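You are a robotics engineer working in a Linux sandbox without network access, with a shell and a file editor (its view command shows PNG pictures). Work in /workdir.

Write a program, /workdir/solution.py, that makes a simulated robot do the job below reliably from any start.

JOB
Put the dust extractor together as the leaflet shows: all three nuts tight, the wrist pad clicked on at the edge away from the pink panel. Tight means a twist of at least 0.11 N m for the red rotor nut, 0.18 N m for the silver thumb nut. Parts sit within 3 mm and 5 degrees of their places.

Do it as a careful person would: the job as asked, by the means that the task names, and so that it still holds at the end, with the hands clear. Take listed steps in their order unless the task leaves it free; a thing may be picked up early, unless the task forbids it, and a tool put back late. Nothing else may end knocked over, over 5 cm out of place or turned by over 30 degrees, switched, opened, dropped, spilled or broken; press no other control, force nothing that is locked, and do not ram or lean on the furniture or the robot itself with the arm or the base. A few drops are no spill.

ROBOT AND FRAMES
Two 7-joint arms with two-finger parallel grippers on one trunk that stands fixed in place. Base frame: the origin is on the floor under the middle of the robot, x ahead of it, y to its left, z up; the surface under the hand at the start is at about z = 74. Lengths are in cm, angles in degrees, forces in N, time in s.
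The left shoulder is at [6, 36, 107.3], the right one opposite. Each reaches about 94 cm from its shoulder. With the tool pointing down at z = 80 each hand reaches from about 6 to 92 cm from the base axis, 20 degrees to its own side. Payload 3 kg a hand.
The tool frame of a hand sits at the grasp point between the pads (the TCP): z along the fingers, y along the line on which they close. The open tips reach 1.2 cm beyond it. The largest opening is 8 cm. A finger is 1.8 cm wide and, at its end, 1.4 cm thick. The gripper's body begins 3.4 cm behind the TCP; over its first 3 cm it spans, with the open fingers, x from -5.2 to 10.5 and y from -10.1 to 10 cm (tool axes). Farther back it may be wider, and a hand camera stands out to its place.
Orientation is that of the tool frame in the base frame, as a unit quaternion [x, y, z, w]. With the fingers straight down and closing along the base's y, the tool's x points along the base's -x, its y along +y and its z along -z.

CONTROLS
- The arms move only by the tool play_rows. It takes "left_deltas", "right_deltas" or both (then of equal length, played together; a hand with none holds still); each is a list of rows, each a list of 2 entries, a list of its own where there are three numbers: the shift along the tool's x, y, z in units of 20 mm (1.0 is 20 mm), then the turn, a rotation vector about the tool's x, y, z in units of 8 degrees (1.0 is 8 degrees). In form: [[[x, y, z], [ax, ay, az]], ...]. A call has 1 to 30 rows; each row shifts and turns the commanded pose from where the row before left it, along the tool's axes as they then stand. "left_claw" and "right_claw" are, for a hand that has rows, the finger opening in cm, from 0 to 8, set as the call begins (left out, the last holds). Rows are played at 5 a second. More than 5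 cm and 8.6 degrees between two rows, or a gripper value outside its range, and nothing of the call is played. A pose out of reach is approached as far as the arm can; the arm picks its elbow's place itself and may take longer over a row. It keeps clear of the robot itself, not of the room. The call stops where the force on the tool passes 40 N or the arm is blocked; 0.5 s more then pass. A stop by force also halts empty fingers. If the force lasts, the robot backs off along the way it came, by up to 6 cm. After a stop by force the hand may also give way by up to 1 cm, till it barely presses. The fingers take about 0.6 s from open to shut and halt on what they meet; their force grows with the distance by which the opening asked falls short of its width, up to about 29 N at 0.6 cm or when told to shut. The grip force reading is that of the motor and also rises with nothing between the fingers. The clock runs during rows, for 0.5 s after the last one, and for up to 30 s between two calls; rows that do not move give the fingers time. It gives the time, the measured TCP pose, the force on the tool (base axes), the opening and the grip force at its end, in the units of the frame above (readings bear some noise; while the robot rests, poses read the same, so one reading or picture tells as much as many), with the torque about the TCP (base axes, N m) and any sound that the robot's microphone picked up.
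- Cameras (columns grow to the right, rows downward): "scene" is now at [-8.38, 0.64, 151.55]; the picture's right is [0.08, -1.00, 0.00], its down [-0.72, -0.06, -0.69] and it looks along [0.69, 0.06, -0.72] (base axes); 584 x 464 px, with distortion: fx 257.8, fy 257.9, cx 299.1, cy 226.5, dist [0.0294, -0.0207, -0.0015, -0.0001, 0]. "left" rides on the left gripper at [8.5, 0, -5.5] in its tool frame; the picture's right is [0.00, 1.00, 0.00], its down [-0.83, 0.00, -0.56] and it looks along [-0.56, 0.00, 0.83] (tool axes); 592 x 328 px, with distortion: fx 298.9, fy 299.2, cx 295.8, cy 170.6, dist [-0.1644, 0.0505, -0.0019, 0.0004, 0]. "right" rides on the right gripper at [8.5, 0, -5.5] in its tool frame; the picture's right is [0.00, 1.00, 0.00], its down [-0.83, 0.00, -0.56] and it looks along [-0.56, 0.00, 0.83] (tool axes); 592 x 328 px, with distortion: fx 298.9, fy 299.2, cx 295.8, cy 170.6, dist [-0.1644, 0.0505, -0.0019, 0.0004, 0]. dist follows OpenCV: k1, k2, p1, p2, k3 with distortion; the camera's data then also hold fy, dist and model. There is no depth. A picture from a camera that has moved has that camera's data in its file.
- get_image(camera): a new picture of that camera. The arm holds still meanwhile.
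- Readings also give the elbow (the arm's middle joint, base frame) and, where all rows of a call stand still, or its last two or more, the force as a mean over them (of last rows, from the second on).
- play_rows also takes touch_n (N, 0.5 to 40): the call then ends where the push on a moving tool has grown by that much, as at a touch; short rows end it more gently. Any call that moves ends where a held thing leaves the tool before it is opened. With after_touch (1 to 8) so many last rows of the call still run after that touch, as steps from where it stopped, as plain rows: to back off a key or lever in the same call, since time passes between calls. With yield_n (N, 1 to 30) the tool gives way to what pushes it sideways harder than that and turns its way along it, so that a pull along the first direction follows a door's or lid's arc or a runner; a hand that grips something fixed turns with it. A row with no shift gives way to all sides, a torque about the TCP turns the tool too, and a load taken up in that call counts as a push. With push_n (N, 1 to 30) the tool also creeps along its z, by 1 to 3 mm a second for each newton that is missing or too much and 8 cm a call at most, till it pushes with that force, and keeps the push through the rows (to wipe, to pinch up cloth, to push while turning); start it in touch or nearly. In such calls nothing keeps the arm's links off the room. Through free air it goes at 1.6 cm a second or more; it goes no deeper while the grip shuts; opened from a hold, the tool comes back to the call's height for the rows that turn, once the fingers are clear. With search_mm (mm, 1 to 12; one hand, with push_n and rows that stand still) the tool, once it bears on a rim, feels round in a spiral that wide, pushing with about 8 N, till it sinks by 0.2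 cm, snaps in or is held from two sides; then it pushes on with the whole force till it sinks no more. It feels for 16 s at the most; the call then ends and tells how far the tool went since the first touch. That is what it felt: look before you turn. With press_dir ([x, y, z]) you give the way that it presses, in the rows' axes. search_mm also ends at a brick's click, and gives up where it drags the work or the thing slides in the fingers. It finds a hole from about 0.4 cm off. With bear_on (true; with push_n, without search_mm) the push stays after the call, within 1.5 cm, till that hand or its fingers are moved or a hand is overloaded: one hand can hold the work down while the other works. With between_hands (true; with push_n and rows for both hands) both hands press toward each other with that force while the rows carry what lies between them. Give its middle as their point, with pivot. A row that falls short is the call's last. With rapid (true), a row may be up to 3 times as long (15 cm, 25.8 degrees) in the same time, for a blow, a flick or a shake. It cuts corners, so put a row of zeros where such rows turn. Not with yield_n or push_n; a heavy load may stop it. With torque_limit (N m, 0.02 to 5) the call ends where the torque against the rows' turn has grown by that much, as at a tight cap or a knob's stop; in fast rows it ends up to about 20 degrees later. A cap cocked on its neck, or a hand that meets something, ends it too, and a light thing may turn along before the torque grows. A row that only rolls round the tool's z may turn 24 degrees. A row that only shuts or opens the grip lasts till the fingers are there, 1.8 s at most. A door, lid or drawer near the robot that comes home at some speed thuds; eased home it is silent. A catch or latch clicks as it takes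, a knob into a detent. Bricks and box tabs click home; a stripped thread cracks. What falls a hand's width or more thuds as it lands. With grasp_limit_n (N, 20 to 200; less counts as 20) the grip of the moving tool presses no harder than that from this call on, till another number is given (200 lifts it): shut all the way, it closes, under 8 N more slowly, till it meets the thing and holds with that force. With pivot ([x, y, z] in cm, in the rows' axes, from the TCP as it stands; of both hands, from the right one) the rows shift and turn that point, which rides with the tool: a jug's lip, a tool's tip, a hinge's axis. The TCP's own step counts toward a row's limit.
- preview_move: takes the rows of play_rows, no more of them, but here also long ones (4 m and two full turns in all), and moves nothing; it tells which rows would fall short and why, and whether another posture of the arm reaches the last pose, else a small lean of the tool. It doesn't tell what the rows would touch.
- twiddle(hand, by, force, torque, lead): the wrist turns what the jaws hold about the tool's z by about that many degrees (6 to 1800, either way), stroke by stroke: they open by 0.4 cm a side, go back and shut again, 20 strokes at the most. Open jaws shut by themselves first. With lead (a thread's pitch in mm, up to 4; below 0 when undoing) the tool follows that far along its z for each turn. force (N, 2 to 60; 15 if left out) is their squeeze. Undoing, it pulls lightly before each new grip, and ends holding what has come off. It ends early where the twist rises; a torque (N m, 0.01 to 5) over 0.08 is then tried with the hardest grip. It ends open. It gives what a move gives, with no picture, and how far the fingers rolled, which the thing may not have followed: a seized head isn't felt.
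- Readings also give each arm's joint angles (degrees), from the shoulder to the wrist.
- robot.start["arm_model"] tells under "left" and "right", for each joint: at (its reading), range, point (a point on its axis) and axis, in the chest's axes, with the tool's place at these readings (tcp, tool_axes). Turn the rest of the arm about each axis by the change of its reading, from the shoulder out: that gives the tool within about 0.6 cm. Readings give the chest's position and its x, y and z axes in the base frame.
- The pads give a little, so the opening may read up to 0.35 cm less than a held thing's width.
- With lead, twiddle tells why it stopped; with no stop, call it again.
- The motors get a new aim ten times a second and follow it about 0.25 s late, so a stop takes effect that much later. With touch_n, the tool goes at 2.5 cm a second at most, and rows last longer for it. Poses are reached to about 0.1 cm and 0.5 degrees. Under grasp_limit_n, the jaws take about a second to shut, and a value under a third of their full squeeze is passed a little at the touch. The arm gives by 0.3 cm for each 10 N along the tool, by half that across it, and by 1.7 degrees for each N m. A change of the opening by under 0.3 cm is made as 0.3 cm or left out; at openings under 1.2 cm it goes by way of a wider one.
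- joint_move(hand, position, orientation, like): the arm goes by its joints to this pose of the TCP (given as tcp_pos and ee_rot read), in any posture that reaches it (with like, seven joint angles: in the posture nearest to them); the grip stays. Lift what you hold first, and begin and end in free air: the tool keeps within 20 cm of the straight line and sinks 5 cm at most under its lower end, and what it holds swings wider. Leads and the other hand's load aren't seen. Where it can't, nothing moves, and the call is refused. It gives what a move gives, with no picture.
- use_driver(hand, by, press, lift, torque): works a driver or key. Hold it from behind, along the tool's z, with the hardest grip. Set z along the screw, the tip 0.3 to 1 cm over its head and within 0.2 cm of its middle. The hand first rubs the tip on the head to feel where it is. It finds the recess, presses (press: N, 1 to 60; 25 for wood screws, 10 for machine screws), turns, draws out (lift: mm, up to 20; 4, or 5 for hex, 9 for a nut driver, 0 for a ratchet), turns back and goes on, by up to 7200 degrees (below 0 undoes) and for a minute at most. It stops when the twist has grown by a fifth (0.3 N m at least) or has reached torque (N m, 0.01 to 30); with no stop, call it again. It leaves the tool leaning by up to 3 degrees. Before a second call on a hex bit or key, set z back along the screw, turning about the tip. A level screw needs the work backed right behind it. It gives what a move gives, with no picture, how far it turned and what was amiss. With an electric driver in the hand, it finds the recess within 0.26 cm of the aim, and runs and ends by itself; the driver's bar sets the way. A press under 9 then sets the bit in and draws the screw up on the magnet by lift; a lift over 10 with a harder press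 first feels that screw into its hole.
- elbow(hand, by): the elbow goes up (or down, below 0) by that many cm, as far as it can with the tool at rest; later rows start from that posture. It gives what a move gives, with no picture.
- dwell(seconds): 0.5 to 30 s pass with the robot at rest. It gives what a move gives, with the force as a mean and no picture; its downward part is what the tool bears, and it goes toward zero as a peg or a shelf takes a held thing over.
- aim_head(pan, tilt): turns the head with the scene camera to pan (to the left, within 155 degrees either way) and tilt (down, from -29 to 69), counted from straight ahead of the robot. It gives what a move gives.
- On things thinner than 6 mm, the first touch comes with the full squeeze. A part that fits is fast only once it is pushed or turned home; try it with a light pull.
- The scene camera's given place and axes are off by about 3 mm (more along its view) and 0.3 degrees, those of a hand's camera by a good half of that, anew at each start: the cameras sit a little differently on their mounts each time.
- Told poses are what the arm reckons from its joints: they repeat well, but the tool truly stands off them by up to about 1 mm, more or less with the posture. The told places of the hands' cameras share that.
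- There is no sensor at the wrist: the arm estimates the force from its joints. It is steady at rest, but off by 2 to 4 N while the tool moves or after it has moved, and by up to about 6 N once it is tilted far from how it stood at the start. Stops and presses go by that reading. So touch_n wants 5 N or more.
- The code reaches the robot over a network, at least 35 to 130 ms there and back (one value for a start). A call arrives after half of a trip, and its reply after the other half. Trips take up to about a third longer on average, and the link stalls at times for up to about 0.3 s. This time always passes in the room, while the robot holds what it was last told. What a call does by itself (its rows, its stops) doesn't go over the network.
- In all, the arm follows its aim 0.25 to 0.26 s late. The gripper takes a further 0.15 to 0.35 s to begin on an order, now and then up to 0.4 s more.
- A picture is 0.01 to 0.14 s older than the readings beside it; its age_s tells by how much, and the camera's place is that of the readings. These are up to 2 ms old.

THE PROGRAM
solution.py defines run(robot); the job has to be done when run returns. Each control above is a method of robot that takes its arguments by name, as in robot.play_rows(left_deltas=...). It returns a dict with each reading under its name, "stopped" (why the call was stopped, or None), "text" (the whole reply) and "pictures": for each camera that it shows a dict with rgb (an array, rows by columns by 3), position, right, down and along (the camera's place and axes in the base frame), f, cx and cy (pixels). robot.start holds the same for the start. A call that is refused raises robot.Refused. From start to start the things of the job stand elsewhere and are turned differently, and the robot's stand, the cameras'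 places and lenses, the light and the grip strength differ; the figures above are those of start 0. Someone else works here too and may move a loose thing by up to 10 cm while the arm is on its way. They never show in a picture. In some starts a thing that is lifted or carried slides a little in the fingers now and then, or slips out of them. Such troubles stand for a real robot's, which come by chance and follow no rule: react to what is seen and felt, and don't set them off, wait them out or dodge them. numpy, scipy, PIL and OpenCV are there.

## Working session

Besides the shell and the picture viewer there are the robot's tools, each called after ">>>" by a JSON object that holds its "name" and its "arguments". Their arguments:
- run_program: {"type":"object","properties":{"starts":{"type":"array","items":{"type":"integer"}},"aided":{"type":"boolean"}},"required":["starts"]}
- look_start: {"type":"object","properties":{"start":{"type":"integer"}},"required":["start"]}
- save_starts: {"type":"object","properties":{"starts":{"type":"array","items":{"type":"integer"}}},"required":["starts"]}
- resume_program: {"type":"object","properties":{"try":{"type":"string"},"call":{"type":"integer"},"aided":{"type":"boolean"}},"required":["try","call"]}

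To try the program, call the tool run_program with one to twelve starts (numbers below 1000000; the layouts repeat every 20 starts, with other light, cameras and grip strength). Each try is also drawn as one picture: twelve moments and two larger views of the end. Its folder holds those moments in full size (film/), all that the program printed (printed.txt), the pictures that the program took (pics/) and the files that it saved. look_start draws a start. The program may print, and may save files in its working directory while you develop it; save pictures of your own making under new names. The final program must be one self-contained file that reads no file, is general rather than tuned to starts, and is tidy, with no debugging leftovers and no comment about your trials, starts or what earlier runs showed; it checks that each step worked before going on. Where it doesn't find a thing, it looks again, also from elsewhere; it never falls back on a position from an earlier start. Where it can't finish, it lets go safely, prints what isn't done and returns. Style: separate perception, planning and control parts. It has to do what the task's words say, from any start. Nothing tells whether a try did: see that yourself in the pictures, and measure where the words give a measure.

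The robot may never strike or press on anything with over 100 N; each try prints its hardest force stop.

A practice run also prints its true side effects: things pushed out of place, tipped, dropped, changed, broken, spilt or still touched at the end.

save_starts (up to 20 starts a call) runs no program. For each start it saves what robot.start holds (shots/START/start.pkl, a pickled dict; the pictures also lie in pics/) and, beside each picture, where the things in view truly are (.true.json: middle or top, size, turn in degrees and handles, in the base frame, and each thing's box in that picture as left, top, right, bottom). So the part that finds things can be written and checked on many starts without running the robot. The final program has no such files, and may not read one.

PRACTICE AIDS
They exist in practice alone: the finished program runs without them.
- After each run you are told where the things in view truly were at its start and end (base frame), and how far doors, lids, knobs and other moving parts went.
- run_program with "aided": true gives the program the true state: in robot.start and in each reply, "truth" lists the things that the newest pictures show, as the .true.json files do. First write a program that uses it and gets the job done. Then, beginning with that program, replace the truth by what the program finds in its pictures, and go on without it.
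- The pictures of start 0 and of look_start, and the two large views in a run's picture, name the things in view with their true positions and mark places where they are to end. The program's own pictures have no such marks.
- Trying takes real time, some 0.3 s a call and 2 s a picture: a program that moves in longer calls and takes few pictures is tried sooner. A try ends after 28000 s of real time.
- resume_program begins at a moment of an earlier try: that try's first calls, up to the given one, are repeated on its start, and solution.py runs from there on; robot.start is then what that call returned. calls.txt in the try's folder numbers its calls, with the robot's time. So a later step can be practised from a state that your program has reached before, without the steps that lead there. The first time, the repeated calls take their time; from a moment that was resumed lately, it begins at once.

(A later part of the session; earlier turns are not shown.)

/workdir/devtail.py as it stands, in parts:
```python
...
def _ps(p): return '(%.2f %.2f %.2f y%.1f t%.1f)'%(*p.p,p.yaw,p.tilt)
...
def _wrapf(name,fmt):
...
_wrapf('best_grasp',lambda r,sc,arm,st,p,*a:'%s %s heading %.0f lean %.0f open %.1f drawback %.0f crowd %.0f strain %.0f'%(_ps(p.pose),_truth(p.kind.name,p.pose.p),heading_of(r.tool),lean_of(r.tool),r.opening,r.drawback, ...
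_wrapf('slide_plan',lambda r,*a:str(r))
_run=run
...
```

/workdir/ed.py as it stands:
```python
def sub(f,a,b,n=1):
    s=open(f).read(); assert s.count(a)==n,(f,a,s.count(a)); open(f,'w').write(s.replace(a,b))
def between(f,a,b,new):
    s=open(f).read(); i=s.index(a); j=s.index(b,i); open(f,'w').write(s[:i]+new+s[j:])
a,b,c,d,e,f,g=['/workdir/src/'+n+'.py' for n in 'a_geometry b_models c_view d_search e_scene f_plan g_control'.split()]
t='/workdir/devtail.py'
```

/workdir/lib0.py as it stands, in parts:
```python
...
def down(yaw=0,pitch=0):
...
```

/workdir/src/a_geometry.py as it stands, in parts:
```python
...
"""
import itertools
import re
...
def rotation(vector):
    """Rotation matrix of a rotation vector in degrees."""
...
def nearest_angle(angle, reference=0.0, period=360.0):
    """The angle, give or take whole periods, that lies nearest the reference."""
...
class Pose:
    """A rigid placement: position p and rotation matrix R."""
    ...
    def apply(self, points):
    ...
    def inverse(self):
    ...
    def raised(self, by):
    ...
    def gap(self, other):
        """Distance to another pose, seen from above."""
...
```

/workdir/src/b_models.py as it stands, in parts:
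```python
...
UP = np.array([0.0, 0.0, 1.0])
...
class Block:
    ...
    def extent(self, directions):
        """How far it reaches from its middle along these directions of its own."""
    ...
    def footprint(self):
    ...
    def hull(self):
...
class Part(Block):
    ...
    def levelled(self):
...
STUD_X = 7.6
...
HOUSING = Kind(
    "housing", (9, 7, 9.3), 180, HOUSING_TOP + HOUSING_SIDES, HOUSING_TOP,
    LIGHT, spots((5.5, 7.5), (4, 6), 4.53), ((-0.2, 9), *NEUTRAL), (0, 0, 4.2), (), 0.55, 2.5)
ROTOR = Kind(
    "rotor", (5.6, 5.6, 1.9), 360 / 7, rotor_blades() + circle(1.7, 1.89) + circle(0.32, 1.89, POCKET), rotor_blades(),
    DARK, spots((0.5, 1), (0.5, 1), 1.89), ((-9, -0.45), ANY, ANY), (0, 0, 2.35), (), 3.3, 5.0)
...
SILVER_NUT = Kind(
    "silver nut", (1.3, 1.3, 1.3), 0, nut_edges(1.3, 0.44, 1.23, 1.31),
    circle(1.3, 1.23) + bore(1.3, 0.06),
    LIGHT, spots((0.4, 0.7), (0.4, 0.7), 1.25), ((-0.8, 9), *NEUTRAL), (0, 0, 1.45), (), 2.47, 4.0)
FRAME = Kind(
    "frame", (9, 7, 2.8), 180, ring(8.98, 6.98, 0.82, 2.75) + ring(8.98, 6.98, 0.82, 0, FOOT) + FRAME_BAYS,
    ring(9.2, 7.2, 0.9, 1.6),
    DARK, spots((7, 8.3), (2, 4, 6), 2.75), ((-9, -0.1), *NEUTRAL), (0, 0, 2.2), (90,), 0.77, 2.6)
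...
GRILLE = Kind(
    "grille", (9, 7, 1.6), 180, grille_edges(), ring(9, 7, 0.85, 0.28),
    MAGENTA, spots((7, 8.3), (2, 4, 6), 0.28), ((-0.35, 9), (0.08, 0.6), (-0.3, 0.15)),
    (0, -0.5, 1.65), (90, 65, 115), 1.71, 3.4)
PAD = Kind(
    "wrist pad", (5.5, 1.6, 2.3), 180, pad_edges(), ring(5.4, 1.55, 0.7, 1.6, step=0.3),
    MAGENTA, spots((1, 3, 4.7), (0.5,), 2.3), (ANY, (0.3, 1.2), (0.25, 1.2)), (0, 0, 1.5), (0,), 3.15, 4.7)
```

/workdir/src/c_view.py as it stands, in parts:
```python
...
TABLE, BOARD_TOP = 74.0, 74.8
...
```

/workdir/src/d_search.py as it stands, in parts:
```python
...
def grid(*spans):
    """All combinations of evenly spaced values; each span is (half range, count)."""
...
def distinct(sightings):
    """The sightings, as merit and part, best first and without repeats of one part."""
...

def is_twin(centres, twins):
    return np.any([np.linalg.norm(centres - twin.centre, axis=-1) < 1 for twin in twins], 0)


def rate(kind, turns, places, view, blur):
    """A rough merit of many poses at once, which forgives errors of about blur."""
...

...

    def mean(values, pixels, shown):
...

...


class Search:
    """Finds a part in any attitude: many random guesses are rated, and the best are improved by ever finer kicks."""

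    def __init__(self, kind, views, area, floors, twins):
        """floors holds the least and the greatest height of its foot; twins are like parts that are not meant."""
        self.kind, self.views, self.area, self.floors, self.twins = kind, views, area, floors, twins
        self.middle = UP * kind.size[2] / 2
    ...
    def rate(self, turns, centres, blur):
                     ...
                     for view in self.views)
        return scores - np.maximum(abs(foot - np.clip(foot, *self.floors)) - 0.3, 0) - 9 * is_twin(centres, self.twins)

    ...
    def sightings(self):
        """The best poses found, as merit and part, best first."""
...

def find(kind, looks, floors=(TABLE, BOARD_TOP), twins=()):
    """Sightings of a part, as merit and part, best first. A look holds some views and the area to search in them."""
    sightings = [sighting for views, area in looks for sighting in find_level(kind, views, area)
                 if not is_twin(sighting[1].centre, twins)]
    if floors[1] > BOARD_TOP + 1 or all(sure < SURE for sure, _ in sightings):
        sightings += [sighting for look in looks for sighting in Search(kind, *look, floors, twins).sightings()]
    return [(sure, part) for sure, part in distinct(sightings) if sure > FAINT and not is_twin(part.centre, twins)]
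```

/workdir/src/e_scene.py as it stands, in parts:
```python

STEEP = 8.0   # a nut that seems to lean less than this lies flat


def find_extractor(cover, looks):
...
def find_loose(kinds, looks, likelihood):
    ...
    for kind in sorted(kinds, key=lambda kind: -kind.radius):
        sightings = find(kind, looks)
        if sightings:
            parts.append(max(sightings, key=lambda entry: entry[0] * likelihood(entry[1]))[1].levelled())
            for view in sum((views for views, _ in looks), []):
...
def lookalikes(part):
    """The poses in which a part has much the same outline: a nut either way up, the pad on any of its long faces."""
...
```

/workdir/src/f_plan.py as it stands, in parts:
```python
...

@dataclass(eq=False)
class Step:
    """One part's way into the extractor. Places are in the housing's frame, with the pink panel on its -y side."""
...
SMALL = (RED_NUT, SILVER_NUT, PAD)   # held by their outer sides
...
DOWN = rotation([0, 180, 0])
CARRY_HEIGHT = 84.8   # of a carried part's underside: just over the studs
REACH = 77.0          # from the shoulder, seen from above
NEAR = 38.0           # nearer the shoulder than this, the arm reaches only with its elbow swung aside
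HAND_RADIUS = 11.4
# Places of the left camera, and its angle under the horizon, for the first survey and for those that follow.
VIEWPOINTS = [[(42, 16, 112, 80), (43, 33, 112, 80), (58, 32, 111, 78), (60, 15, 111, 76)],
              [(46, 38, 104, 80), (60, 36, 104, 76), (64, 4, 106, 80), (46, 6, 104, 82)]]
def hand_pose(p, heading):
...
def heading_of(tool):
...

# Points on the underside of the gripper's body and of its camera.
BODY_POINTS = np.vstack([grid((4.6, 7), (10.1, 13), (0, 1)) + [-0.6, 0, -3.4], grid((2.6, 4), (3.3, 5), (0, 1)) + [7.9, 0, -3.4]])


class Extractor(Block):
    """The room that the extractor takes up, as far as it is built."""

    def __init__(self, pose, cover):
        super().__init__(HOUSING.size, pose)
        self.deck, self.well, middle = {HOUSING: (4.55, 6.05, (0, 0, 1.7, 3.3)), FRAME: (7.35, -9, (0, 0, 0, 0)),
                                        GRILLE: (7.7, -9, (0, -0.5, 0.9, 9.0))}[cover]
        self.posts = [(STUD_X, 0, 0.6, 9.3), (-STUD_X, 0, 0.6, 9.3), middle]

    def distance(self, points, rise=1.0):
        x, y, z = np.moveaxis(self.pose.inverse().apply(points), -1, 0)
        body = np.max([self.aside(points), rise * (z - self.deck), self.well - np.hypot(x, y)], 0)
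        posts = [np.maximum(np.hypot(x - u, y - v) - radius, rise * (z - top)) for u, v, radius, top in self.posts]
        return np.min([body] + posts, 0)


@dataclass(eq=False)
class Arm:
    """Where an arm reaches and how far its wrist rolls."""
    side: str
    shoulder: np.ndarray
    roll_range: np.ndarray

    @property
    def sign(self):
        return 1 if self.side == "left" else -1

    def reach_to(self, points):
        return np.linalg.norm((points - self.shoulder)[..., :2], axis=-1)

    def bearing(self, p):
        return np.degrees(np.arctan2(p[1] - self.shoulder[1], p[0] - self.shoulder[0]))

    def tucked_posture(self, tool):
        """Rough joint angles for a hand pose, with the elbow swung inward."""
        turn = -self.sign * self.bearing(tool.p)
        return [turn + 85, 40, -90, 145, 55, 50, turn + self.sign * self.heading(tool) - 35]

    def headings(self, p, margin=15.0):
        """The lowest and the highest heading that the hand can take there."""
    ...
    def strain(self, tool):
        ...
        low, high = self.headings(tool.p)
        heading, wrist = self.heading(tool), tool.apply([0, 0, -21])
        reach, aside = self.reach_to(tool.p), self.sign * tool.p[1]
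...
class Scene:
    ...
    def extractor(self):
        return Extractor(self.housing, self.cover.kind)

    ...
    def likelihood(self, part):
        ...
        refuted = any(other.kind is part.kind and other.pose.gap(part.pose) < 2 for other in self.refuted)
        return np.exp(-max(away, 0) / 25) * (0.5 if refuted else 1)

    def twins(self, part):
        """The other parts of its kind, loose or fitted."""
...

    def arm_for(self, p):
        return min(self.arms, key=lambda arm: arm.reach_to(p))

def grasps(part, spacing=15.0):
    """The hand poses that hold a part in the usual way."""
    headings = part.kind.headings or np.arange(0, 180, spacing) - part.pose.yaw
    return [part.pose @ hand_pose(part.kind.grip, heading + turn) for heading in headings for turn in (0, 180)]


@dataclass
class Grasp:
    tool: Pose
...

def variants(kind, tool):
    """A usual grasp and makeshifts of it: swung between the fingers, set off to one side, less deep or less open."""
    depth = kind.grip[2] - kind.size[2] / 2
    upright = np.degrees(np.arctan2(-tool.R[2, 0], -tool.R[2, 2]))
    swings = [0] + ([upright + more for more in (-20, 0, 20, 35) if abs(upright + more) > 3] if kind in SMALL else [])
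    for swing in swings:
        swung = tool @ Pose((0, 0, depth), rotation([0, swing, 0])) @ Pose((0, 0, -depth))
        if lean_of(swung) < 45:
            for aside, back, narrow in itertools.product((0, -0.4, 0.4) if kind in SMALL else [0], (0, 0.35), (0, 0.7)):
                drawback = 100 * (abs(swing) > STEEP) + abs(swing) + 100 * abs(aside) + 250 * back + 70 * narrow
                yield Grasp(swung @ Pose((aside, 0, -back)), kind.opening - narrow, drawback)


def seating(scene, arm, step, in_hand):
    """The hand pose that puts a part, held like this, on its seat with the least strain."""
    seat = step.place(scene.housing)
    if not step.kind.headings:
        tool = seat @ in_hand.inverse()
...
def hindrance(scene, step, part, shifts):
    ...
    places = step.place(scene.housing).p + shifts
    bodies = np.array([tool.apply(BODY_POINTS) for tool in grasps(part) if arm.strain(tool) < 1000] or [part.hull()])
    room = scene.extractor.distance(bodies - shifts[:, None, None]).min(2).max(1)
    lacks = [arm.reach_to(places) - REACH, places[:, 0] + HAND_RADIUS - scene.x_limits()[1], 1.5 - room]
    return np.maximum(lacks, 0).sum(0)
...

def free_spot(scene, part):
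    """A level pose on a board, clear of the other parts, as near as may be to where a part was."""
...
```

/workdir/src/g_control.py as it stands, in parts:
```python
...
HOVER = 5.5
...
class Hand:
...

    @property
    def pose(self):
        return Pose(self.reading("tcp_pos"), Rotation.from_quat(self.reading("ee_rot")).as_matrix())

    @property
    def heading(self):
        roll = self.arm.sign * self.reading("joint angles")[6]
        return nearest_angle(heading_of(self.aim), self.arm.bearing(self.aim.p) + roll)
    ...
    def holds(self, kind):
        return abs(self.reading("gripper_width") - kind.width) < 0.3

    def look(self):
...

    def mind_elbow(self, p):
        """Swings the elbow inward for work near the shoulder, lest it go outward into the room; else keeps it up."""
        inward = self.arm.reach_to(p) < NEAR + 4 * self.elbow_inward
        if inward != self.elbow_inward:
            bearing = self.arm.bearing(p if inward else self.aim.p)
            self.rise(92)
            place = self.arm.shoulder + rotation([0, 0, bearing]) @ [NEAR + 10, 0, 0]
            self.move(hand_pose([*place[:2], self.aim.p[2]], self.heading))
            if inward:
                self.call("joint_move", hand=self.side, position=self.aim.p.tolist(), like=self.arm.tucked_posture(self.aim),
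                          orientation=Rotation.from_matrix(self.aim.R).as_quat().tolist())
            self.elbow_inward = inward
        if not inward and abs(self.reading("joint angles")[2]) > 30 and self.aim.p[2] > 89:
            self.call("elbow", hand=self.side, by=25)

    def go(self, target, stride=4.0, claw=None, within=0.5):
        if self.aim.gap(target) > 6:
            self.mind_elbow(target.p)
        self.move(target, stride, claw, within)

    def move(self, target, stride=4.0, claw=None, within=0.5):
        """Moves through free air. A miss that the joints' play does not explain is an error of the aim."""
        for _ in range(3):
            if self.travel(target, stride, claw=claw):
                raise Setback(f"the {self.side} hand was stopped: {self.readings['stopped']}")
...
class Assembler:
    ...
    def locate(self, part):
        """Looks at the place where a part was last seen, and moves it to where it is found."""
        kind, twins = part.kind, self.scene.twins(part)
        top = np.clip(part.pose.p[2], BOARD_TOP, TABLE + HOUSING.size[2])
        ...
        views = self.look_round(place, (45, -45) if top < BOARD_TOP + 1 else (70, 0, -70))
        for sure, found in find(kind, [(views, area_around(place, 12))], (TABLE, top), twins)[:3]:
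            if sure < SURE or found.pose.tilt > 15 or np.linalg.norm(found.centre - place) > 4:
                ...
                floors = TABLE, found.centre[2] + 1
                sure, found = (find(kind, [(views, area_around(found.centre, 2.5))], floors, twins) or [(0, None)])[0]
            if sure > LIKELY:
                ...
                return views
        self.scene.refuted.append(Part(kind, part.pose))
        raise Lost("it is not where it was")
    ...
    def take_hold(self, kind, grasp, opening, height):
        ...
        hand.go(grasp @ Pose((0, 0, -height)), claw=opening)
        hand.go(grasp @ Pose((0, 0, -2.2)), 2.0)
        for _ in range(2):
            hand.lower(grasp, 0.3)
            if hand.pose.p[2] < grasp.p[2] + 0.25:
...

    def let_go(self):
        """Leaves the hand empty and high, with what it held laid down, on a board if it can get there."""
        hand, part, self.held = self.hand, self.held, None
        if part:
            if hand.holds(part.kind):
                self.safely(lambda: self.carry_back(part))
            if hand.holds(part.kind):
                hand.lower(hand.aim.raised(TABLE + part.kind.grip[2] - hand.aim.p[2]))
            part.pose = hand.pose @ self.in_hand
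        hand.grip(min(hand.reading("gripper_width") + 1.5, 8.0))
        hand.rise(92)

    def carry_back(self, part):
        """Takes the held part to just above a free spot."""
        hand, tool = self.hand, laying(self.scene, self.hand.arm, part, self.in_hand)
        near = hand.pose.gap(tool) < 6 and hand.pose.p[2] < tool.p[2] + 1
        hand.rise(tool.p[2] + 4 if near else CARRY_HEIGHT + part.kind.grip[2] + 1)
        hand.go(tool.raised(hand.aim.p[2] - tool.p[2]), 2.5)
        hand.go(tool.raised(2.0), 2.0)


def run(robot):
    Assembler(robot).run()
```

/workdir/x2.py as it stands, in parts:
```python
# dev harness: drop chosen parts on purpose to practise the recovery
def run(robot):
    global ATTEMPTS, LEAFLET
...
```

View /workdir/v/a.png

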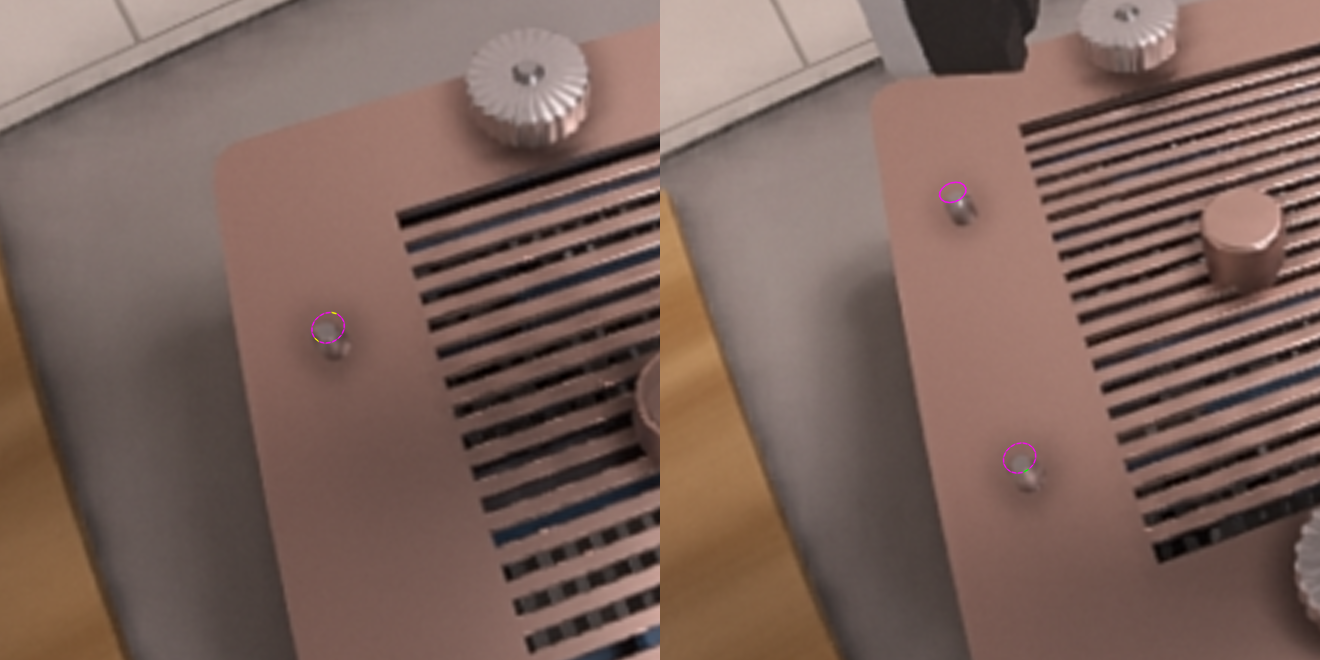

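```bash
cd /workdir && python3 - <<'P'
from ed import *
# ---- search: barred places instead of twins
between(d,'def is_twin(','def rate(kind','')
sub(d,'''    def __init__(self, kind, views, area, floors, twins):
        """floors holds the least and the greatest height of its foot; twins are like parts that are not meant."""
        self.kind, self.views, self.area, self.floors, self.twins = kind, views, area, floors, twins''',
'''    def __init__(self, kind, views, area, floors, barred):
        """floors holds the least and the greatest height of its foot; barred tells where its middle cannot be."""
        self.kind, self.views, self.area, self.floors, self.barred = kind, views, area, floors, barred''')
sub(d,'9 * is_twin(centres, self.twins)','9 * self.barred(centres)')
sub(d,'floors=(TABLE, BOARD_TOP), twins=()):','floors=(TABLE, BOARD_TOP), barred=lambda centres: False):')
sub(d,'if not is_twin(sighting[1].centre, twins)]','if not barred(sighting[1].centre)]')
sub(d,'Search(kind, *look, floors, twins)','Search(kind, *look, floors, barred)')
sub(d,'not is_twin(part.centre, twins)]','not barred(part.centre)]')
sub(e,'''        sightings = find(kind, looks)
        if sightings:
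            parts.append(max(sightings, key=lambda entry: entry[0] * likelihood(entry[1]))[1].levelled())''',
'''        sightings = distinct((sure * likelihood(part), part) for sure, part in find(kind, looks))
        if sightings and sightings[0][0] > 0:
            parts.append(sightings[0][1].levelled())''')
# ---- planning
between(f,'# Points on the underside of the gripper','@dataclass(eq=False)\nclass Arm','''BODY_POINTS = np.vstack([
    grid((2.3, 5), (10.1, 15), (0, 1)) + [0, 0, -3.4],      # the underside of the gripper's body
    grid((3.3, 2), (10.1, 15), (0, 1)) + [0, 0, -6.5],      # its flanks
    grid((1.1, 3), (2.4, 4), (0, 1)) + [-4.1, 0, -4.4],     # its plug
    grid((1.6, 3), (2.4, 4), (0, 1)) + [8.9, 0, -4.6],      # the camera
    grid((2.8, 4), (3.3, 4), (0, 1)) + [7.7, 0, -6.5],      # its bracket
    grid((5.5, 3), (5.5, 3), (6, 3)) + [0, 0, -19]])        # the wrist

# What stands up from a fitted part, as x, y, radius and height.
POSTS = {HOUSING: [(STUD_X, 0, 0.6, 9.3), (-STUD_X, 0, 0.6, 9.3), (0, 0, 0.5, 4.6)], ROTOR: [(0, 0, 1.7, 1.9)],
         GRILLE: [(0, -0.5, 0.9, 1.6), (3.5, 5.2, 0.4, 1.1), (-3.5, 5.2, 0.4, 1.1)], SILVER_NUT: [(0, 0, 1.3, 1.3)]}
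DECKS = {HOUSING: 4.55, FRAME: 7.35, GRILLE: 7.7}


class Extractor(Block):
    """The room that the extractor takes up, as far as it is built."""

    def __init__(self, pose, cover, done):
        super().__init__(HOUSING.size, pose)
        self.cover = cover
        self.posts = [np.add(post, np.insert(step.seat, 2, 0)) for step in done for post in POSTS.get(step.kind, [])]

    def wall_distance(self, points, rise=1.0):
        """The distance from its body, in which the housing's well or the frame's bays are hollow."""
        x, y, z = np.moveaxis(self.pose.inverse().apply(points), -1, 0)
        distance = np.maximum(self.aside(points), rise * (z - DECKS[self.cover]))
        if self.cover is HOUSING:
            return np.maximum(distance, 6.05 - np.hypot(x, y))
        if self.cover is FRAME:
            return np.maximum(distance, np.minimum(2.9 - abs(abs(x) - 3.3), 6.2 - abs(y)))
        return distance

    def distance(self, points, rise=1.0):
        x, y, z = np.moveaxis(self.pose.inverse().apply(points), -1, 0)
        posts = [np.maximum(np.hypot(x - u, y - v) - radius, rise * (z - top)) for u, v, radius, top in self.posts]
        return np.min([self.wall_distance(points, rise)] + posts, 0)


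''')
sub(f,'return Extractor(self.housing, self.cover.kind)','return Extractor(self.housing, self.cover.kind, self.done)')
sub(f,'''NEAR = 38.0           # nearer the shoulder than this, the arm reaches only with its elbow swung aside
''','''NEAR = 38.0           # nearer the shoulder than this, the arm reaches only with its elbow swung aside
FAR = 56.0            # from here on, raising the elbow cannot take it over the shoulder
''')
between(f,'    def tucked_posture','    def headings','''    def towards(self, p, reach):
        """The place at that reach on the way to a point, but not to the outer side of the shoulder."""
        return self.shoulder + rotation([0, 0, -self.sign * max(-self.sign * self.bearing(p), 0)]) @ [reach, 0, 0]

    def posture(self, tool, inward):
        """Rough joint angles for a hand pose, with the elbow over the arm or swung inward."""
        turn = -self.sign * self.bearing(tool.p)
        upright = np.array([turn, 10, 0, 135, 0, 40, turn + self.sign * self.heading(tool)])
        return upright + inward * np.array([85, 30, -90, 10, 55, 10, -35])

''')
sub(f,"return np.exp(-max(away, 0) / 25) * (0.5 if refuted else 1)","return 0 if refuted else np.exp(-max(away, 0) / 25)")
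between(f,'    def twins(','    def arm_for','''    def refute(self, part):
        """Notes that a part is not where it seemed to be. If not even on the extractor, all sightings count again."""
        self.refuted = [] if self.extractor.aside(part.centre) < 0 else self.refuted + [Part(part.kind, part.pose)]

    def bars(self, part, centres):
        """Whether a part's middle cannot be at these places, for the extractor's walls or another of its kind."""
        fitted = [Part(step.kind, step.place(self.housing)) for step in self.done]
        taken = [np.linalg.norm(centres - other.centre, axis=-1) < 1
                 for other in self.loose + fitted if other.kind is part.kind and other is not part]
        return np.any(taken + [self.extractor.wall_distance(centres) < -0.3], 0)

''')
between(f,'def grasps(part','@dataclass\nclass Grasp','''def grasps(part, spacing=15.0):
    """The hand poses that hold a part in the usual way. A pad that has rolled over is taken as if it were upright."""
    pose = lookalikes(part)[0] if part.kind is PAD and part.pose.tilt > TOPPLED else part.pose
    headings = part.kind.headings or np.arange(0, 180, spacing) - pose.yaw
    return [pose @ hand_pose(part.kind.grip, heading + turn) for heading in headings for turn in (0, 180)]


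''')
sub(e,'''STEEP = 8.0   # a nut that seems to lean less than this lies flat
''','''STEEP = 8.0      # a nut that seems to lean less than this lies flat
TOPPLED = 60.0   # a part that leans more than this does not fall back on its underside
''')
between(f,'def variants(','def seating','''def variants(kind, tool):
    """A usual grasp and makeshifts of it: swung between the fingers, set off to one side, less deep or less open."""
    depth = kind.grip[2] - kind.size[2] / 2
    upright = np.degrees(np.arctan2(-tool.R[2, 0], -tool.R[2, 2]))
    swings = [0] + ([upright + more for more in (-20, 0, 20, 35) if abs(upright + more) > 3] if kind in SMALL else [])
    asides = (0, -0.35, 0.35, -0.7, 0.7) if kind in SMALL else [0]
    for swing in swings:
        swung = tool @ Pose((0, 0, depth), rotation([0, swing, 0])) @ Pose((0, 0, -depth))
        beyond_laying = max(abs(nearest_angle(swing - np.mean(LAYING_LEANS))) - np.ptp(LAYING_LEANS) / 2, 0)
        if lean_of(swung) < 45:
            for aside, back, narrow in itertools.product(asides, (0, 0.35), (0, 0.7)):
                drawback = 100 * (abs(swing) > STEEP) + min(abs(swing), 90) + 8 * beyond_laying
                drawback += 300 * aside ** 2 + 250 * back + 70 * narrow
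                yield Grasp(swung @ Pose((aside, 0, -back)), kind.opening - narrow, drawback)


''')
sub(f,'''HAND_RADIUS = 11.4
''','''HAND_RADIUS = 11.4
LAYING_LEANS = (-20, 70)   # how far the hand can lean over a board, toward its camera and away from it
''')
sub(f,'''    bodies = np.array([tool.apply(BODY_POINTS) for tool in grasps(part) if arm.strain(tool) < 1000] or [part.hull()])
''','''    tools = [tool for tool in grasps(part, 30) if arm.strain(tool) < 1000 and lean_of(tool) < 45]
    bodies = np.array([tool.apply(np.vstack([BODY_POINTS, finger_points(part.kind.opening)[::4]])) for tool in tools]
                      or [part.hull()])
''')
sub(f,"places[:, 0] + HAND_RADIUS - scene.x_limits()[1], 1.5 - room]","places[:, 0] + HAND_RADIUS - scene.x_limits()[1]]\n    lacks += [1.5 - room, 15 * (room < 0.4)]")
s=open(f).read(); s=s[:s.index('def free_spot')]+'''def free_spot(scene, part, wanted):
    """A place on a board, clear of the other parts, as near as may be to where a part is wanted."""
    kind, others = part.kind, [other for other in scene.loose if other is not part]
    shifts = grid((30, 61), (30, 61), (0, 1))
    level = Part(kind, Pose.level([*wanted.p[:2], BOARD_TOP], wanted.yaw))
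    outlines, places = level.footprint() + shifts[:, None], level.pose.p + shifts
    margin = 0.5 if kind.period and part.pose.tilt < TOPPLED else 2.5
    overhang = np.min([board.aside(outlines).max(1) for board in scene.boards] or [0], 0) + margin - kind.radius / 3
    room = np.min([block.aside(outlines).min(1) for block in others + [scene.extractor]], 0)
    covers = np.any([level.aside(other.centre - shifts) < 0 for other in others] or [False], 0)
    reach = scene.arm_for(wanted.p).reach_to(places)
    lacks = np.maximum([overhang, margin - room, 3 * covers, (NEAR + 5 - reach) / 10, reach - REACH], 0).sum(0)
    return places[np.argmin(np.linalg.norm(shifts, axis=1) + 30 * lacks)]


def laying(scene, arm, part, in_hand):
    """The hand pose that lays a held part on a free spot, as nearly level as the hand can lean.

    A part that has toppled is tipped out a little over the board, near the shoulder, with the wrist beyond it.
    """
    toppled, wanted = part.pose.tilt > TOPPLED, part.pose
    if toppled:
        wanted = Pose.level(arm.towards(wanted.p, NEAR + 8), arm.bearing(wanted.p) + 90)
    spot, middle = free_spot(scene, part, wanted), Part(part.kind, in_hand).centre
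    heading = heading_of(part.pose @ in_hand.inverse())

    def option(turn, lean):
        R = rotation([0, 0, heading + turn]) @ DOWN @ rotation(lean)
        tool = Pose(spot + UP * part.extent((R @ in_hand.R)[2]) - R @ middle, R)
        fall = max(BOARD_TOP + 1.2 - tool.apply(BODY_POINTS)[:, 2].min(), 0)
        tool = tool.raised(fall)
        sideways = abs(arm.bearing(tool.apply(WRIST)) - arm.bearing(tool.p))
        cost = 10 * (tool @ in_hand).tilt + 3 * lean_of(tool) + 6 * fall ** 2 + 5 * sideways + arm.strain(tool)
        return cost + crowding(scene, part, tool.raised(0.6), part.kind.opening), tool

    turns = range(0, 360, 20) if toppled or not part.kind.period else [0]
    leans = [(0, lean, 0) for lean in range(LAYING_LEANS[0], LAYING_LEANS[1] + 1, 10)]
    leans += [(lean, 0, 0) for lean in (-60, -50, 50, 60) if toppled]
    return min(itertools.starmap(option, itertools.product(turns, leans)), key=lambda entry: entry[0])[1]
'''
open(f,'w').write(s)
sub(f,"tool.apply([0, 0, -21])","tool.apply(WRIST)")
sub(f,"HAND_RADIUS = 11.4\n","HAND_RADIUS = 11.4\nWRIST = (0, 0, -21)\n")
# ---- control
sub(g,'''        return abs(self.reading("gripper_width") - kind.width) < 0.3
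''','''        widths = [kind.width] + [kind.size[2] - 0.1] * (kind is PAD)
        return any(abs(self.reading("gripper_width") - width) < 0.3 for width in widths)
''')
sub(g,'''    @property
    def twist(self):''','''    @property
    def swivel(self):
        """How far the elbow is swung out of the arm's upright plane."""
        return abs(self.reading("joint angles")[2])

    @property
    def twist(self):''')
between(g,'    def mind_elbow','    def go(self','''    def mind_elbow(self, p):
        """Swings the elbow inward for work near the shoulder, lest it go outward into the room; else keeps it up."""
        inward, reach = self.arm.reach_to(p) < NEAR + 4 * self.elbow_inward, self.arm.reach_to(self.aim.p)
        if inward and not self.elbow_inward:
            self.withdraw(self.arm.towards(p, NEAR + 10))
            self.take_posture(inward)
        elif not inward and (self.elbow_inward or self.swivel > (30 if reach > FAR and self.aim.p[2] > 89 else 60)):
            self.withdraw(self.aim.p if reach > FAR else self.arm.towards(self.aim.p, FAR))
            self.call("elbow", hand=self.side, by=25)
            if self.swivel > 30:
                self.take_posture(inward)
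        self.elbow_inward = inward

    def withdraw(self, place):
        """Takes the hand upright to the free air above a place."""
        self.rise(92)
        self.move(hand_pose([*place[:2], self.aim.p[2]], self.heading))

    def take_posture(self, inward):
        self.call("joint_move", hand=self.side, position=self.aim.p.tolist(),
                  orientation=Rotation.from_matrix(self.aim.R).as_quat().tolist(),
                  like=self.arm.posture(self.aim, inward).tolist())

''')
sub(g,"kind, twins = part.kind, self.scene.twins(part)","kind, barred = part.kind, functools.partial(self.scene.bars, part)")
sub(g,"(TABLE, top), twins)","(TABLE, top), barred)")
sub(g,"floors, twins) or","floors, barred) or")
sub(g,"self.scene.refuted.append(Part(kind, part.pose))","self.scene.refute(part)")
sub(a,"import itertools","import functools\nimport itertools")
sub(g,'''        hand.go(grasp @ Pose((0, 0, -2.2)), 2.0)
        for _ in range(2):''','''        hand.go(grasp @ Pose((0, 0, -min(height, HOVER))), 2.0)
        for _ in range(3):''')
sub(g,"hand.lower(grasp, 0.3)","hand.lower(grasp, 0.4)")
between(g,'    def let_go','def run(robot)','''    def let_go(self):
        """Leaves the hand empty and high, with what it held laid down, on a board if it can get there."""
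        hand, part, self.held = self.hand, self.held, None
        if part:
            low = TABLE + part.kind.grip[2]
            if hand.holds(part.kind):
                tool = laying(self.scene, hand.arm, part, self.in_hand)
                self.safely(lambda: self.carry_back(part, tool))
                low = tool.p[2] - 0.9
            if hand.holds(part.kind):
                hand.lower(hand.aim.raised(low - hand.aim.p[2]))
            part.pose = hand.pose @ self.in_hand
        hand.grip(min(hand.reading("gripper_width") + 1.5, 8.0))
        hand.rise(92)

    def carry_back(self, part, tool):
        """Takes the held part to just above the hand pose that lays it down."""
        hand = self.hand
        near = hand.pose.gap(tool) < 6 and hand.pose.p[2] < tool.p[2] + 1
        hand.rise(tool.p[2] + 4 if near else CARRY_HEIGHT + part.kind.grip[2] + 1)
        hand.go(tool.raised(hand.aim.p[2] - tool.p[2]), 2.5)
        hand.go(tool.raised(2.0), 2.0)


''')
sub(t,"_wrapf('slide_plan'","_wrapf('laying',lambda r,sc,arm,p,ih:'%s lean %.0f part %s crowd %.0f strain %.0f'%(np.round(r.p,1),lean_of(r),_ps(r@ih),crowding(sc,p,r.raised(.6),p.kind.opening),arm.strain(r)))\n_wrapf('slide_plan'")
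P
./mk x2.py; grep -n "twins" src/*.py
```

```text
(no output)
```

```bash
cd /workdir && sed -i 's/hand.lower(grasp, 0.4)/hand.lower(grasp, 0.3)/' src/g_control.py && ./mk x2.py && cat > R <<'P'
#!/bin/bash
# R run : drop-harness summary
for d in runs/$1_start*; do echo "== $d"; grep -E "DROP|##|laying|slide_plan \[|located|Traceback|Error" $d/log.txt | awk '/located/{ if(!want) next; want=0 } /DROP|laying/{want=1} {print}' | sed -E 's/; the commanded pose.*//; s/^ +//; s/ +/ /g' | grep -v "slipped out of the f" | cut -c1-${W:-130}; done
P
chmod +x R
```

```text
(no output)
```

>>> {"name": "run_program", "arguments": {"starts": [121,123,124,126,120], "aided": true}}

```text
start 121: the program ran to its end; ended at 666 s after 388 calls; force stops 0; side effects: none; picture: runs/033_start121/film.png
truly, at the start (base frame, cm): extractor housing middle [64.1, 0.0, 78.6], turned -9.0 degrees; extractor rotor middle [56.1, 16.6, 75.7], turned 91.0 degrees; filter frame middle [73.9, 24.2, 76.2], turned -87.0 degrees; filter cartridge middle [55.8, -21.1, 76.0], turned -87.0 degrees; filter cartridge middle [56.3, -29.9, 76.0], turned -87.0 degrees; extractor grille middle [73.6, -23.5, 75.6], turned -90.0 degrees; red rotor nut middle [50.1, 32.8, 75.3], turned -54.0 degrees; silver thumb nut middle [58.1, 30.9, 75.4], turned -87.0 degrees; silver thumb nut middle [63.6, 31.2, 75.4], turned -87.0 degrees; wrist pad middle [60.6, -39.5, 75.9], turned -105.0 degrees; rotor board middle [65.9, 23.8, 74.4], turned -87.0 degrees; filter board middle [65.2, -28.8, 74.4], turned -87.0 degrees; door lever middle [23.8, 62.2, 102.1], turned to -0.0 degrees (shut 0.0, open 40.0)
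truly, at the end (base frame, cm): extractor housing middle [57.7, -7.3, 78.6], turned -8.0 degrees; extractor rotor middle [56.1, 16.6, 75.7], turned 91.0 degrees; filter frame middle [57.8, -7.3, 80.0], turned 172.0 degrees; filter cartridge middle [55.7, -21.5, 76.0], turned -90.0 degrees; filter cartridge middle [56.3, -29.9, 76.0], turned -87.0 degrees; extractor grille middle [57.7, -7.4, 82.2], turned -8.0 degrees; red rotor nut middle [50.1, 32.8, 75.3], turned -54.0 degrees; silver thumb nut middle [58.1, 30.9, 75.4], turned -87.0 degrees; silver thumb nut middle [65.3, -8.3, 82.9], turned 10.0 degrees; wrist pad middle [60.6, -39.5, 75.9], turned -105.0 degrees; filter board middle [65.2, -28.8, 74.4], turned -87.0 degrees; rotor board middle [65.9, 23.8, 74.4], turned -87.0 degrees; black powder jar middle [74.6, -54.0, 76.1], turned -90.0 degrees; door lever middle [23.8, 62.2, 102.1], turned to -0.0 degrees (shut 0.0, open 40.0); purple powder jar middle [74.6, -60.5, 76.1], turned -90.0 degrees; yellow powder jar middle [81.1, -54.0, 76.1], turned -90.0 degrees
truly, parts that move: door lever turns from 0 (shut) to 40 (open) degrees: -0 at the start, -0 to -0 on the way, -0 at the end
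grille: it slipped out of the fingers
grille: it slipped out of the fingers
grille: it slipped out of the fingers
grille: it slipped out of the fingers
silver nut: it slipped out of the fingers
silver nut: the hand needs more room for it
silver nut: it slipped out of the fingers
silver nut: the hand needs more room for it
silver nut: it slipped out of the fingers
silver nut: it slipped out of the fingers
The extractor is assembled.

start 123: the program ran to its end; ended at 652 s after 395 calls; force stops 0; side effects: none; picture: runs/033_start123/film.png
truly, at the start (base frame, cm): extractor housing middle [62.9, -1.5, 78.6], turned 5.0 degrees; extractor rotor middle [46.6, 21.5, 75.7], turned -90.0 degrees; filter frame middle [63.6, 25.0, 76.2], turned -90.0 degrees; filter cartridge middle [46.5, -22.0, 76.0], turned -88.0 degrees; filter cartridge middle [46.7, -30.8, 76.0], turned -88.0 degrees; extractor grille middle [69.4, -32.1, 75.6], turned -93.0 degrees; red rotor nut middle [40.5, 32.2, 75.3], turned 123.0 degrees; silver thumb nut middle [48.1, 32.5, 75.4], turned -90.0 degrees; silver thumb nut middle [52.8, 36.6, 75.1], turned -32.0 degrees; wrist pad middle [46.9, -39.0, 75.9], turned 2.0 degrees; rotor board middle [55.6, 25.0, 74.4], turned -90.0 degrees; filter board middle [55.7, -29.9, 74.4], turned -88.0 degrees
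truly, at the end (base frame, cm): extractor housing middle [68.5, 0.8, 78.6], turned 5.0 degrees; extractor rotor middle [46.6, 21.5, 75.7], turned -90.0 degrees; filter frame middle [68.5, 0.8, 80.0], turned -175.0 degrees; filter cartridge middle [46.3, -7.6, 75.2], turned -169.0 degrees; filter cartridge middle [71.7, 1.0, 80.1], turned 5.0 degrees; extractor grille middle [69.4, -32.1, 75.6], turned -93.0 degrees; red rotor nut middle [40.5, 32.2, 75.3], turned 123.0 degrees; silver thumb nut middle [48.1, 32.5, 75.4], turned -90.0 degrees; silver thumb nut middle [52.8, 36.6, 75.1], turned -32.0 degrees; wrist pad middle [46.9, -39.0, 75.9], turned 2.0 degrees; filter board middle [55.7, -29.9, 74.4], turned -88.0 degrees; rotor board middle [55.6, 25.0, 74.4], turned -90.0 degrees; black powder jar middle [64.6, -54.0, 76.1], turned -90.0 degrees; yellow powder jar middle [71.1, -54.0, 76.1], turned -90.0 degrees; purple powder jar middle [64.6, -60.5, 76.1], turned -90.0 degrees; green lacquer bottle middle [77.6, -54.0, 77.4], turned -90.0 degrees
cartridge: it slipped out of the fingers
cartridge: the hand needs more room for it
cartridge: it slipped out of the fingers
cartridge: it slipped out of the fingers
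cartridge: it lies so that the hand cannot take it
cartridge: it is not where it was
cartridge: the housing is not in sight
cartridge: the fingers came down on something
cartridge: the fingers did not get it
cartridge: it lies so that the hand cannot take it
cartridge: it lies so that the hand cannot take it
cartridge: the fingers did not get it
cartridge: the fingers did not get it
cartridge: the fingers did not get it
Not done: cartridge

start 124: the program ran to its end; ended at 1082 s after 556 calls; force stops 0; side effects: none; picture: runs/033_start124/film.png
truly, at the start (base frame, cm): extractor housing middle [68.1, -9.6, 78.6], turned -136.0 degrees; extractor rotor middle [51.1, 10.1, 75.7], turned 177.0 degrees; filter frame middle [73.6, 20.0, 76.2], turned -90.0 degrees; filter cartridge middle [56.6, -26.8, 76.0], turned -90.0 degrees; filter cartridge middle [56.6, -35.6, 76.0], turned -90.0 degrees; extractor grille middle [77.0, -38.2, 75.6], turned 1.0 degrees; red rotor nut middle [50.4, 21.5, 75.3], turned -112.0 degrees; silver thumb nut middle [58.1, 27.5, 75.4], turned -90.0 degrees; silver thumb nut middle [63.6, 27.5, 75.4], turned -90.0 degrees; wrist pad middle [56.6, -43.8, 75.9], turned 0.0 degrees; rotor board middle [65.6, 20.0, 74.4], turned -90.0 degrees; filter board middle [65.6, -35.0, 74.4], turned -90.0 degrees; black powder jar middle [74.6, -59.0, 76.1], turned -90.0 degrees; yellow powder jar middle [81.1, -59.0, 76.1], turned -90.0 degrees
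truly, at the end (base frame, cm): extractor housing middle [66.3, -9.7, 78.6], turned -136.0 degrees; extractor rotor middle [51.1, 10.1, 75.7], turned 177.0 degrees; filter frame middle [66.4, -9.6, 80.0], turned -135.0 degrees; filter cartridge middle [56.6, -26.8, 76.0], turned -90.0 degrees; filter cartridge middle [56.6, -35.6, 76.0], turned -90.0 degrees; extractor grille middle [66.2, -9.7, 82.2], turned -136.0 degrees; red rotor nut middle [50.4, 21.5, 75.3], turned -112.0 degrees; silver thumb nut middle [60.9, -15.0, 82.9], turned -136.0 degrees; silver thumb nut middle [71.8, -4.3, 82.9], turned -114.0 degrees; wrist pad middle [76.8, -25.4, 75.9], turned 58.0 degrees; filter board middle [65.6, -35.0, 74.4], turned -90.0 degrees; rotor board middle [65.6, 20.0, 74.4], turned -90.0 degrees; door lever middle [23.8, 57.2, 102.1], turned to -0.0 degrees (shut 0.0, open 40.0); black powder jar middle [74.6, -59.0, 76.1], turned -90.0 degrees; yellow powder jar middle [81.1, -59.0, 76.1], turned -90.0 degrees; purple powder jar middle [74.6, -65.5, 76.1], turned -90.0 degrees
truly, parts that move: door lever turns from 0 (shut) to 40 (open) degrees: -0 at the start, -0 to -0 on the way, -0 at the end
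silver nut: it slipped out of the fingers
silver nut: it slipped out of the fingers
wrist pad: it slipped out of the fingers
wrist pad: it is not where it was
wrist pad: it is not where it was
wrist pad: it is not where it was
wrist pad: it is not where it was
wrist pad: it is not where it was
wrist pad: it is not where it was
wrist pad: it is not where it was
wrist pad: it is not where it was
wrist pad: it is not where it was
wrist pad: it is not where it was
Not done: wrist pad

start 126: the program ran to its end; ended at 718 s after 413 calls; force stops 0; side effects: none; picture: runs/033_start126/film.png
truly, at the start (base frame, cm): extractor housing middle [70.3, -8.9, 78.6], turned 92.0 degrees; extractor rotor middle [50.3, 13.5, 75.7], turned -136.0 degrees; filter frame middle [73.6, 20.0, 76.2], turned -90.0 degrees; filter cartridge middle [58.4, -27.4, 76.0], turned -88.0 degrees; filter cartridge middle [56.6, -35.6, 76.0], turned -90.0 degrees; extractor grille middle [73.6, -35.0, 75.6], turned -90.0 degrees; red rotor nut middle [49.3, 26.0, 75.3], turned 63.0 degrees; silver thumb nut middle [58.1, 27.5, 75.4], turned -90.0 degrees; silver thumb nut middle [63.6, 27.5, 75.4], turned -90.0 degrees; wrist pad middle [56.6, -43.8, 75.9], turned 0.0 degrees; rotor board middle [65.6, 20.0, 74.4], turned -90.0 degrees; filter board middle [65.6, -35.0, 74.4], turned -90.0 degrees; door lever middle [23.8, 57.2, 102.1], turned to -0.0 degrees (shut 0.0, open 40.0)
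truly, at the end (base frame, cm): extractor housing middle [68.5, -9.1, 78.6], turned 93.0 degrees; extractor rotor middle [68.5, -9.1, 76.3], turned -157.0 degrees; filter frame middle [73.6, 20.0, 76.2], turned -90.0 degrees; filter cartridge middle [58.4, -27.4, 76.0], turned -88.0 degrees; filter cartridge middle [56.6, -35.6, 76.0], turned -90.0 degrees; extractor grille middle [73.6, -35.0, 75.6], turned -90.0 degrees; red rotor nut middle [72.0, -9.9, 76.7], turned 127.0 degrees; silver thumb nut middle [58.1, 27.5, 75.4], turned -90.0 degrees; silver thumb nut middle [63.6, 27.5, 75.4], turned -90.0 degrees; wrist pad middle [56.6, -43.8, 75.9], turned 0.0 degrees; filter board middle [65.6, -35.0, 74.4], turned -90.0 degrees; rotor board middle [65.6, 20.0, 74.4], turned -90.0 degrees; door lever middle [23.8, 57.2, 102.1], turned to -0.0 degrees (shut 0.0, open 40.0); black powder jar middle [74.6, -59.0, 76.1], turned -90.0 degrees; yellow powder jar middle [81.1, -59.0, 76.1], turned -90.0 degrees; purple powder jar middle [74.6, -65.5, 76.1], turned -90.0 degrees
truly, parts that move: door lever turns from 0 (shut) to 40 (open) degrees: -0 at the start, -0 to -0 on the way, -0 at the end
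rotor: it slipped out of the fingers
rotor: it slipped out of the fingers
red nut: it slipped out of the fingers
red nut: it has moved
red nut: it has moved
red nut: it is not where it was
red nut: it has moved
red nut: the fingers came down on something
red nut: it has moved
red nut: it is not where it was
red nut: it is not where it was
red nut: it has moved
red nut: it is not where it was
Not done: red nut

start 120: the program ran to its end; ended at 332 s after 196 calls; force stops 0; side effects: none; picture: runs/033_start120/film.png
truly, at the start (base frame, cm): extractor housing middle [73.3, 4.3, 78.6], turned -1.0 degrees; extractor rotor middle [52.2, 28.0, 75.7], turned 28.0 degrees; filter frame middle [73.2, 34.7, 76.2], turned -92.0 degrees; filter cartridge middle [55.7, -10.0, 76.0], turned -179.0 degrees; filter cartridge middle [56.6, -20.6, 76.0], turned -90.0 degrees; extractor grille middle [76.7, -19.7, 75.6], turned -113.0 degrees; red rotor nut middle [49.6, 40.6, 75.3], turned 105.0 degrees; silver thumb nut middle [57.9, 42.7, 75.4], turned -92.0 degrees; silver thumb nut middle [63.1, 45.8, 75.4], turned 10.0 degrees; wrist pad middle [56.6, -28.8, 75.9], turned 0.0 degrees; rotor board middle [65.2, 34.9, 74.4], turned -92.0 degrees; door lever middle [23.8, 72.2, 102.1], turned to -0.0 degrees (shut 0.0, open 40.0)
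truly, at the end (base frame, cm): extractor housing middle [69.5, 2.7, 78.6], turned 0.0 degrees; extractor rotor middle [52.2, 28.0, 75.7], turned 28.0 degrees; filter frame middle [69.5, 2.7, 80.0], turned -180.0 degrees; filter cartridge middle [55.7, -10.0, 76.0], turned -179.0 degrees; filter cartridge middle [72.8, 2.8, 80.1], turned 0.0 degrees; extractor grille middle [76.7, -19.7, 75.6], turned -113.0 degrees; red rotor nut middle [49.6, 40.6, 75.3], turned 105.0 degrees; silver thumb nut middle [57.9, 42.7, 75.4], turned -92.0 degrees; silver thumb nut middle [63.1, 45.8, 75.4], turned 10.0 degrees; wrist pad middle [56.6, -28.8, 75.9], turned 0.0 degrees; rotor board middle [65.2, 34.9, 74.4], turned -92.0 degrees; filter board middle [65.6, -20.0, 74.4], turned -90.0 degrees; black powder jar middle [74.6, -44.0, 76.1], turned -90.0 degrees; purple powder jar middle [74.6, -50.5, 76.1], turned -90.0 degrees; yellow powder jar middle [81.1, -44.0, 76.1], turned -90.0 degrees; beige powder jar middle [81.1, -50.5, 76.1], turned -90.0 degrees
truly, parts that move: door lever turns from 0 (shut) to 40 (open) degrees: -0 at the start, -0 to -0 on the way, -0 at the end
frame: it slipped out of the fingers
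frame: it slipped out of the fingers
frame: it slipped out of the fingers
frame: it slipped out of the fingers
cartridge: it slipped out of the fingers
The extractor is assembled.
```

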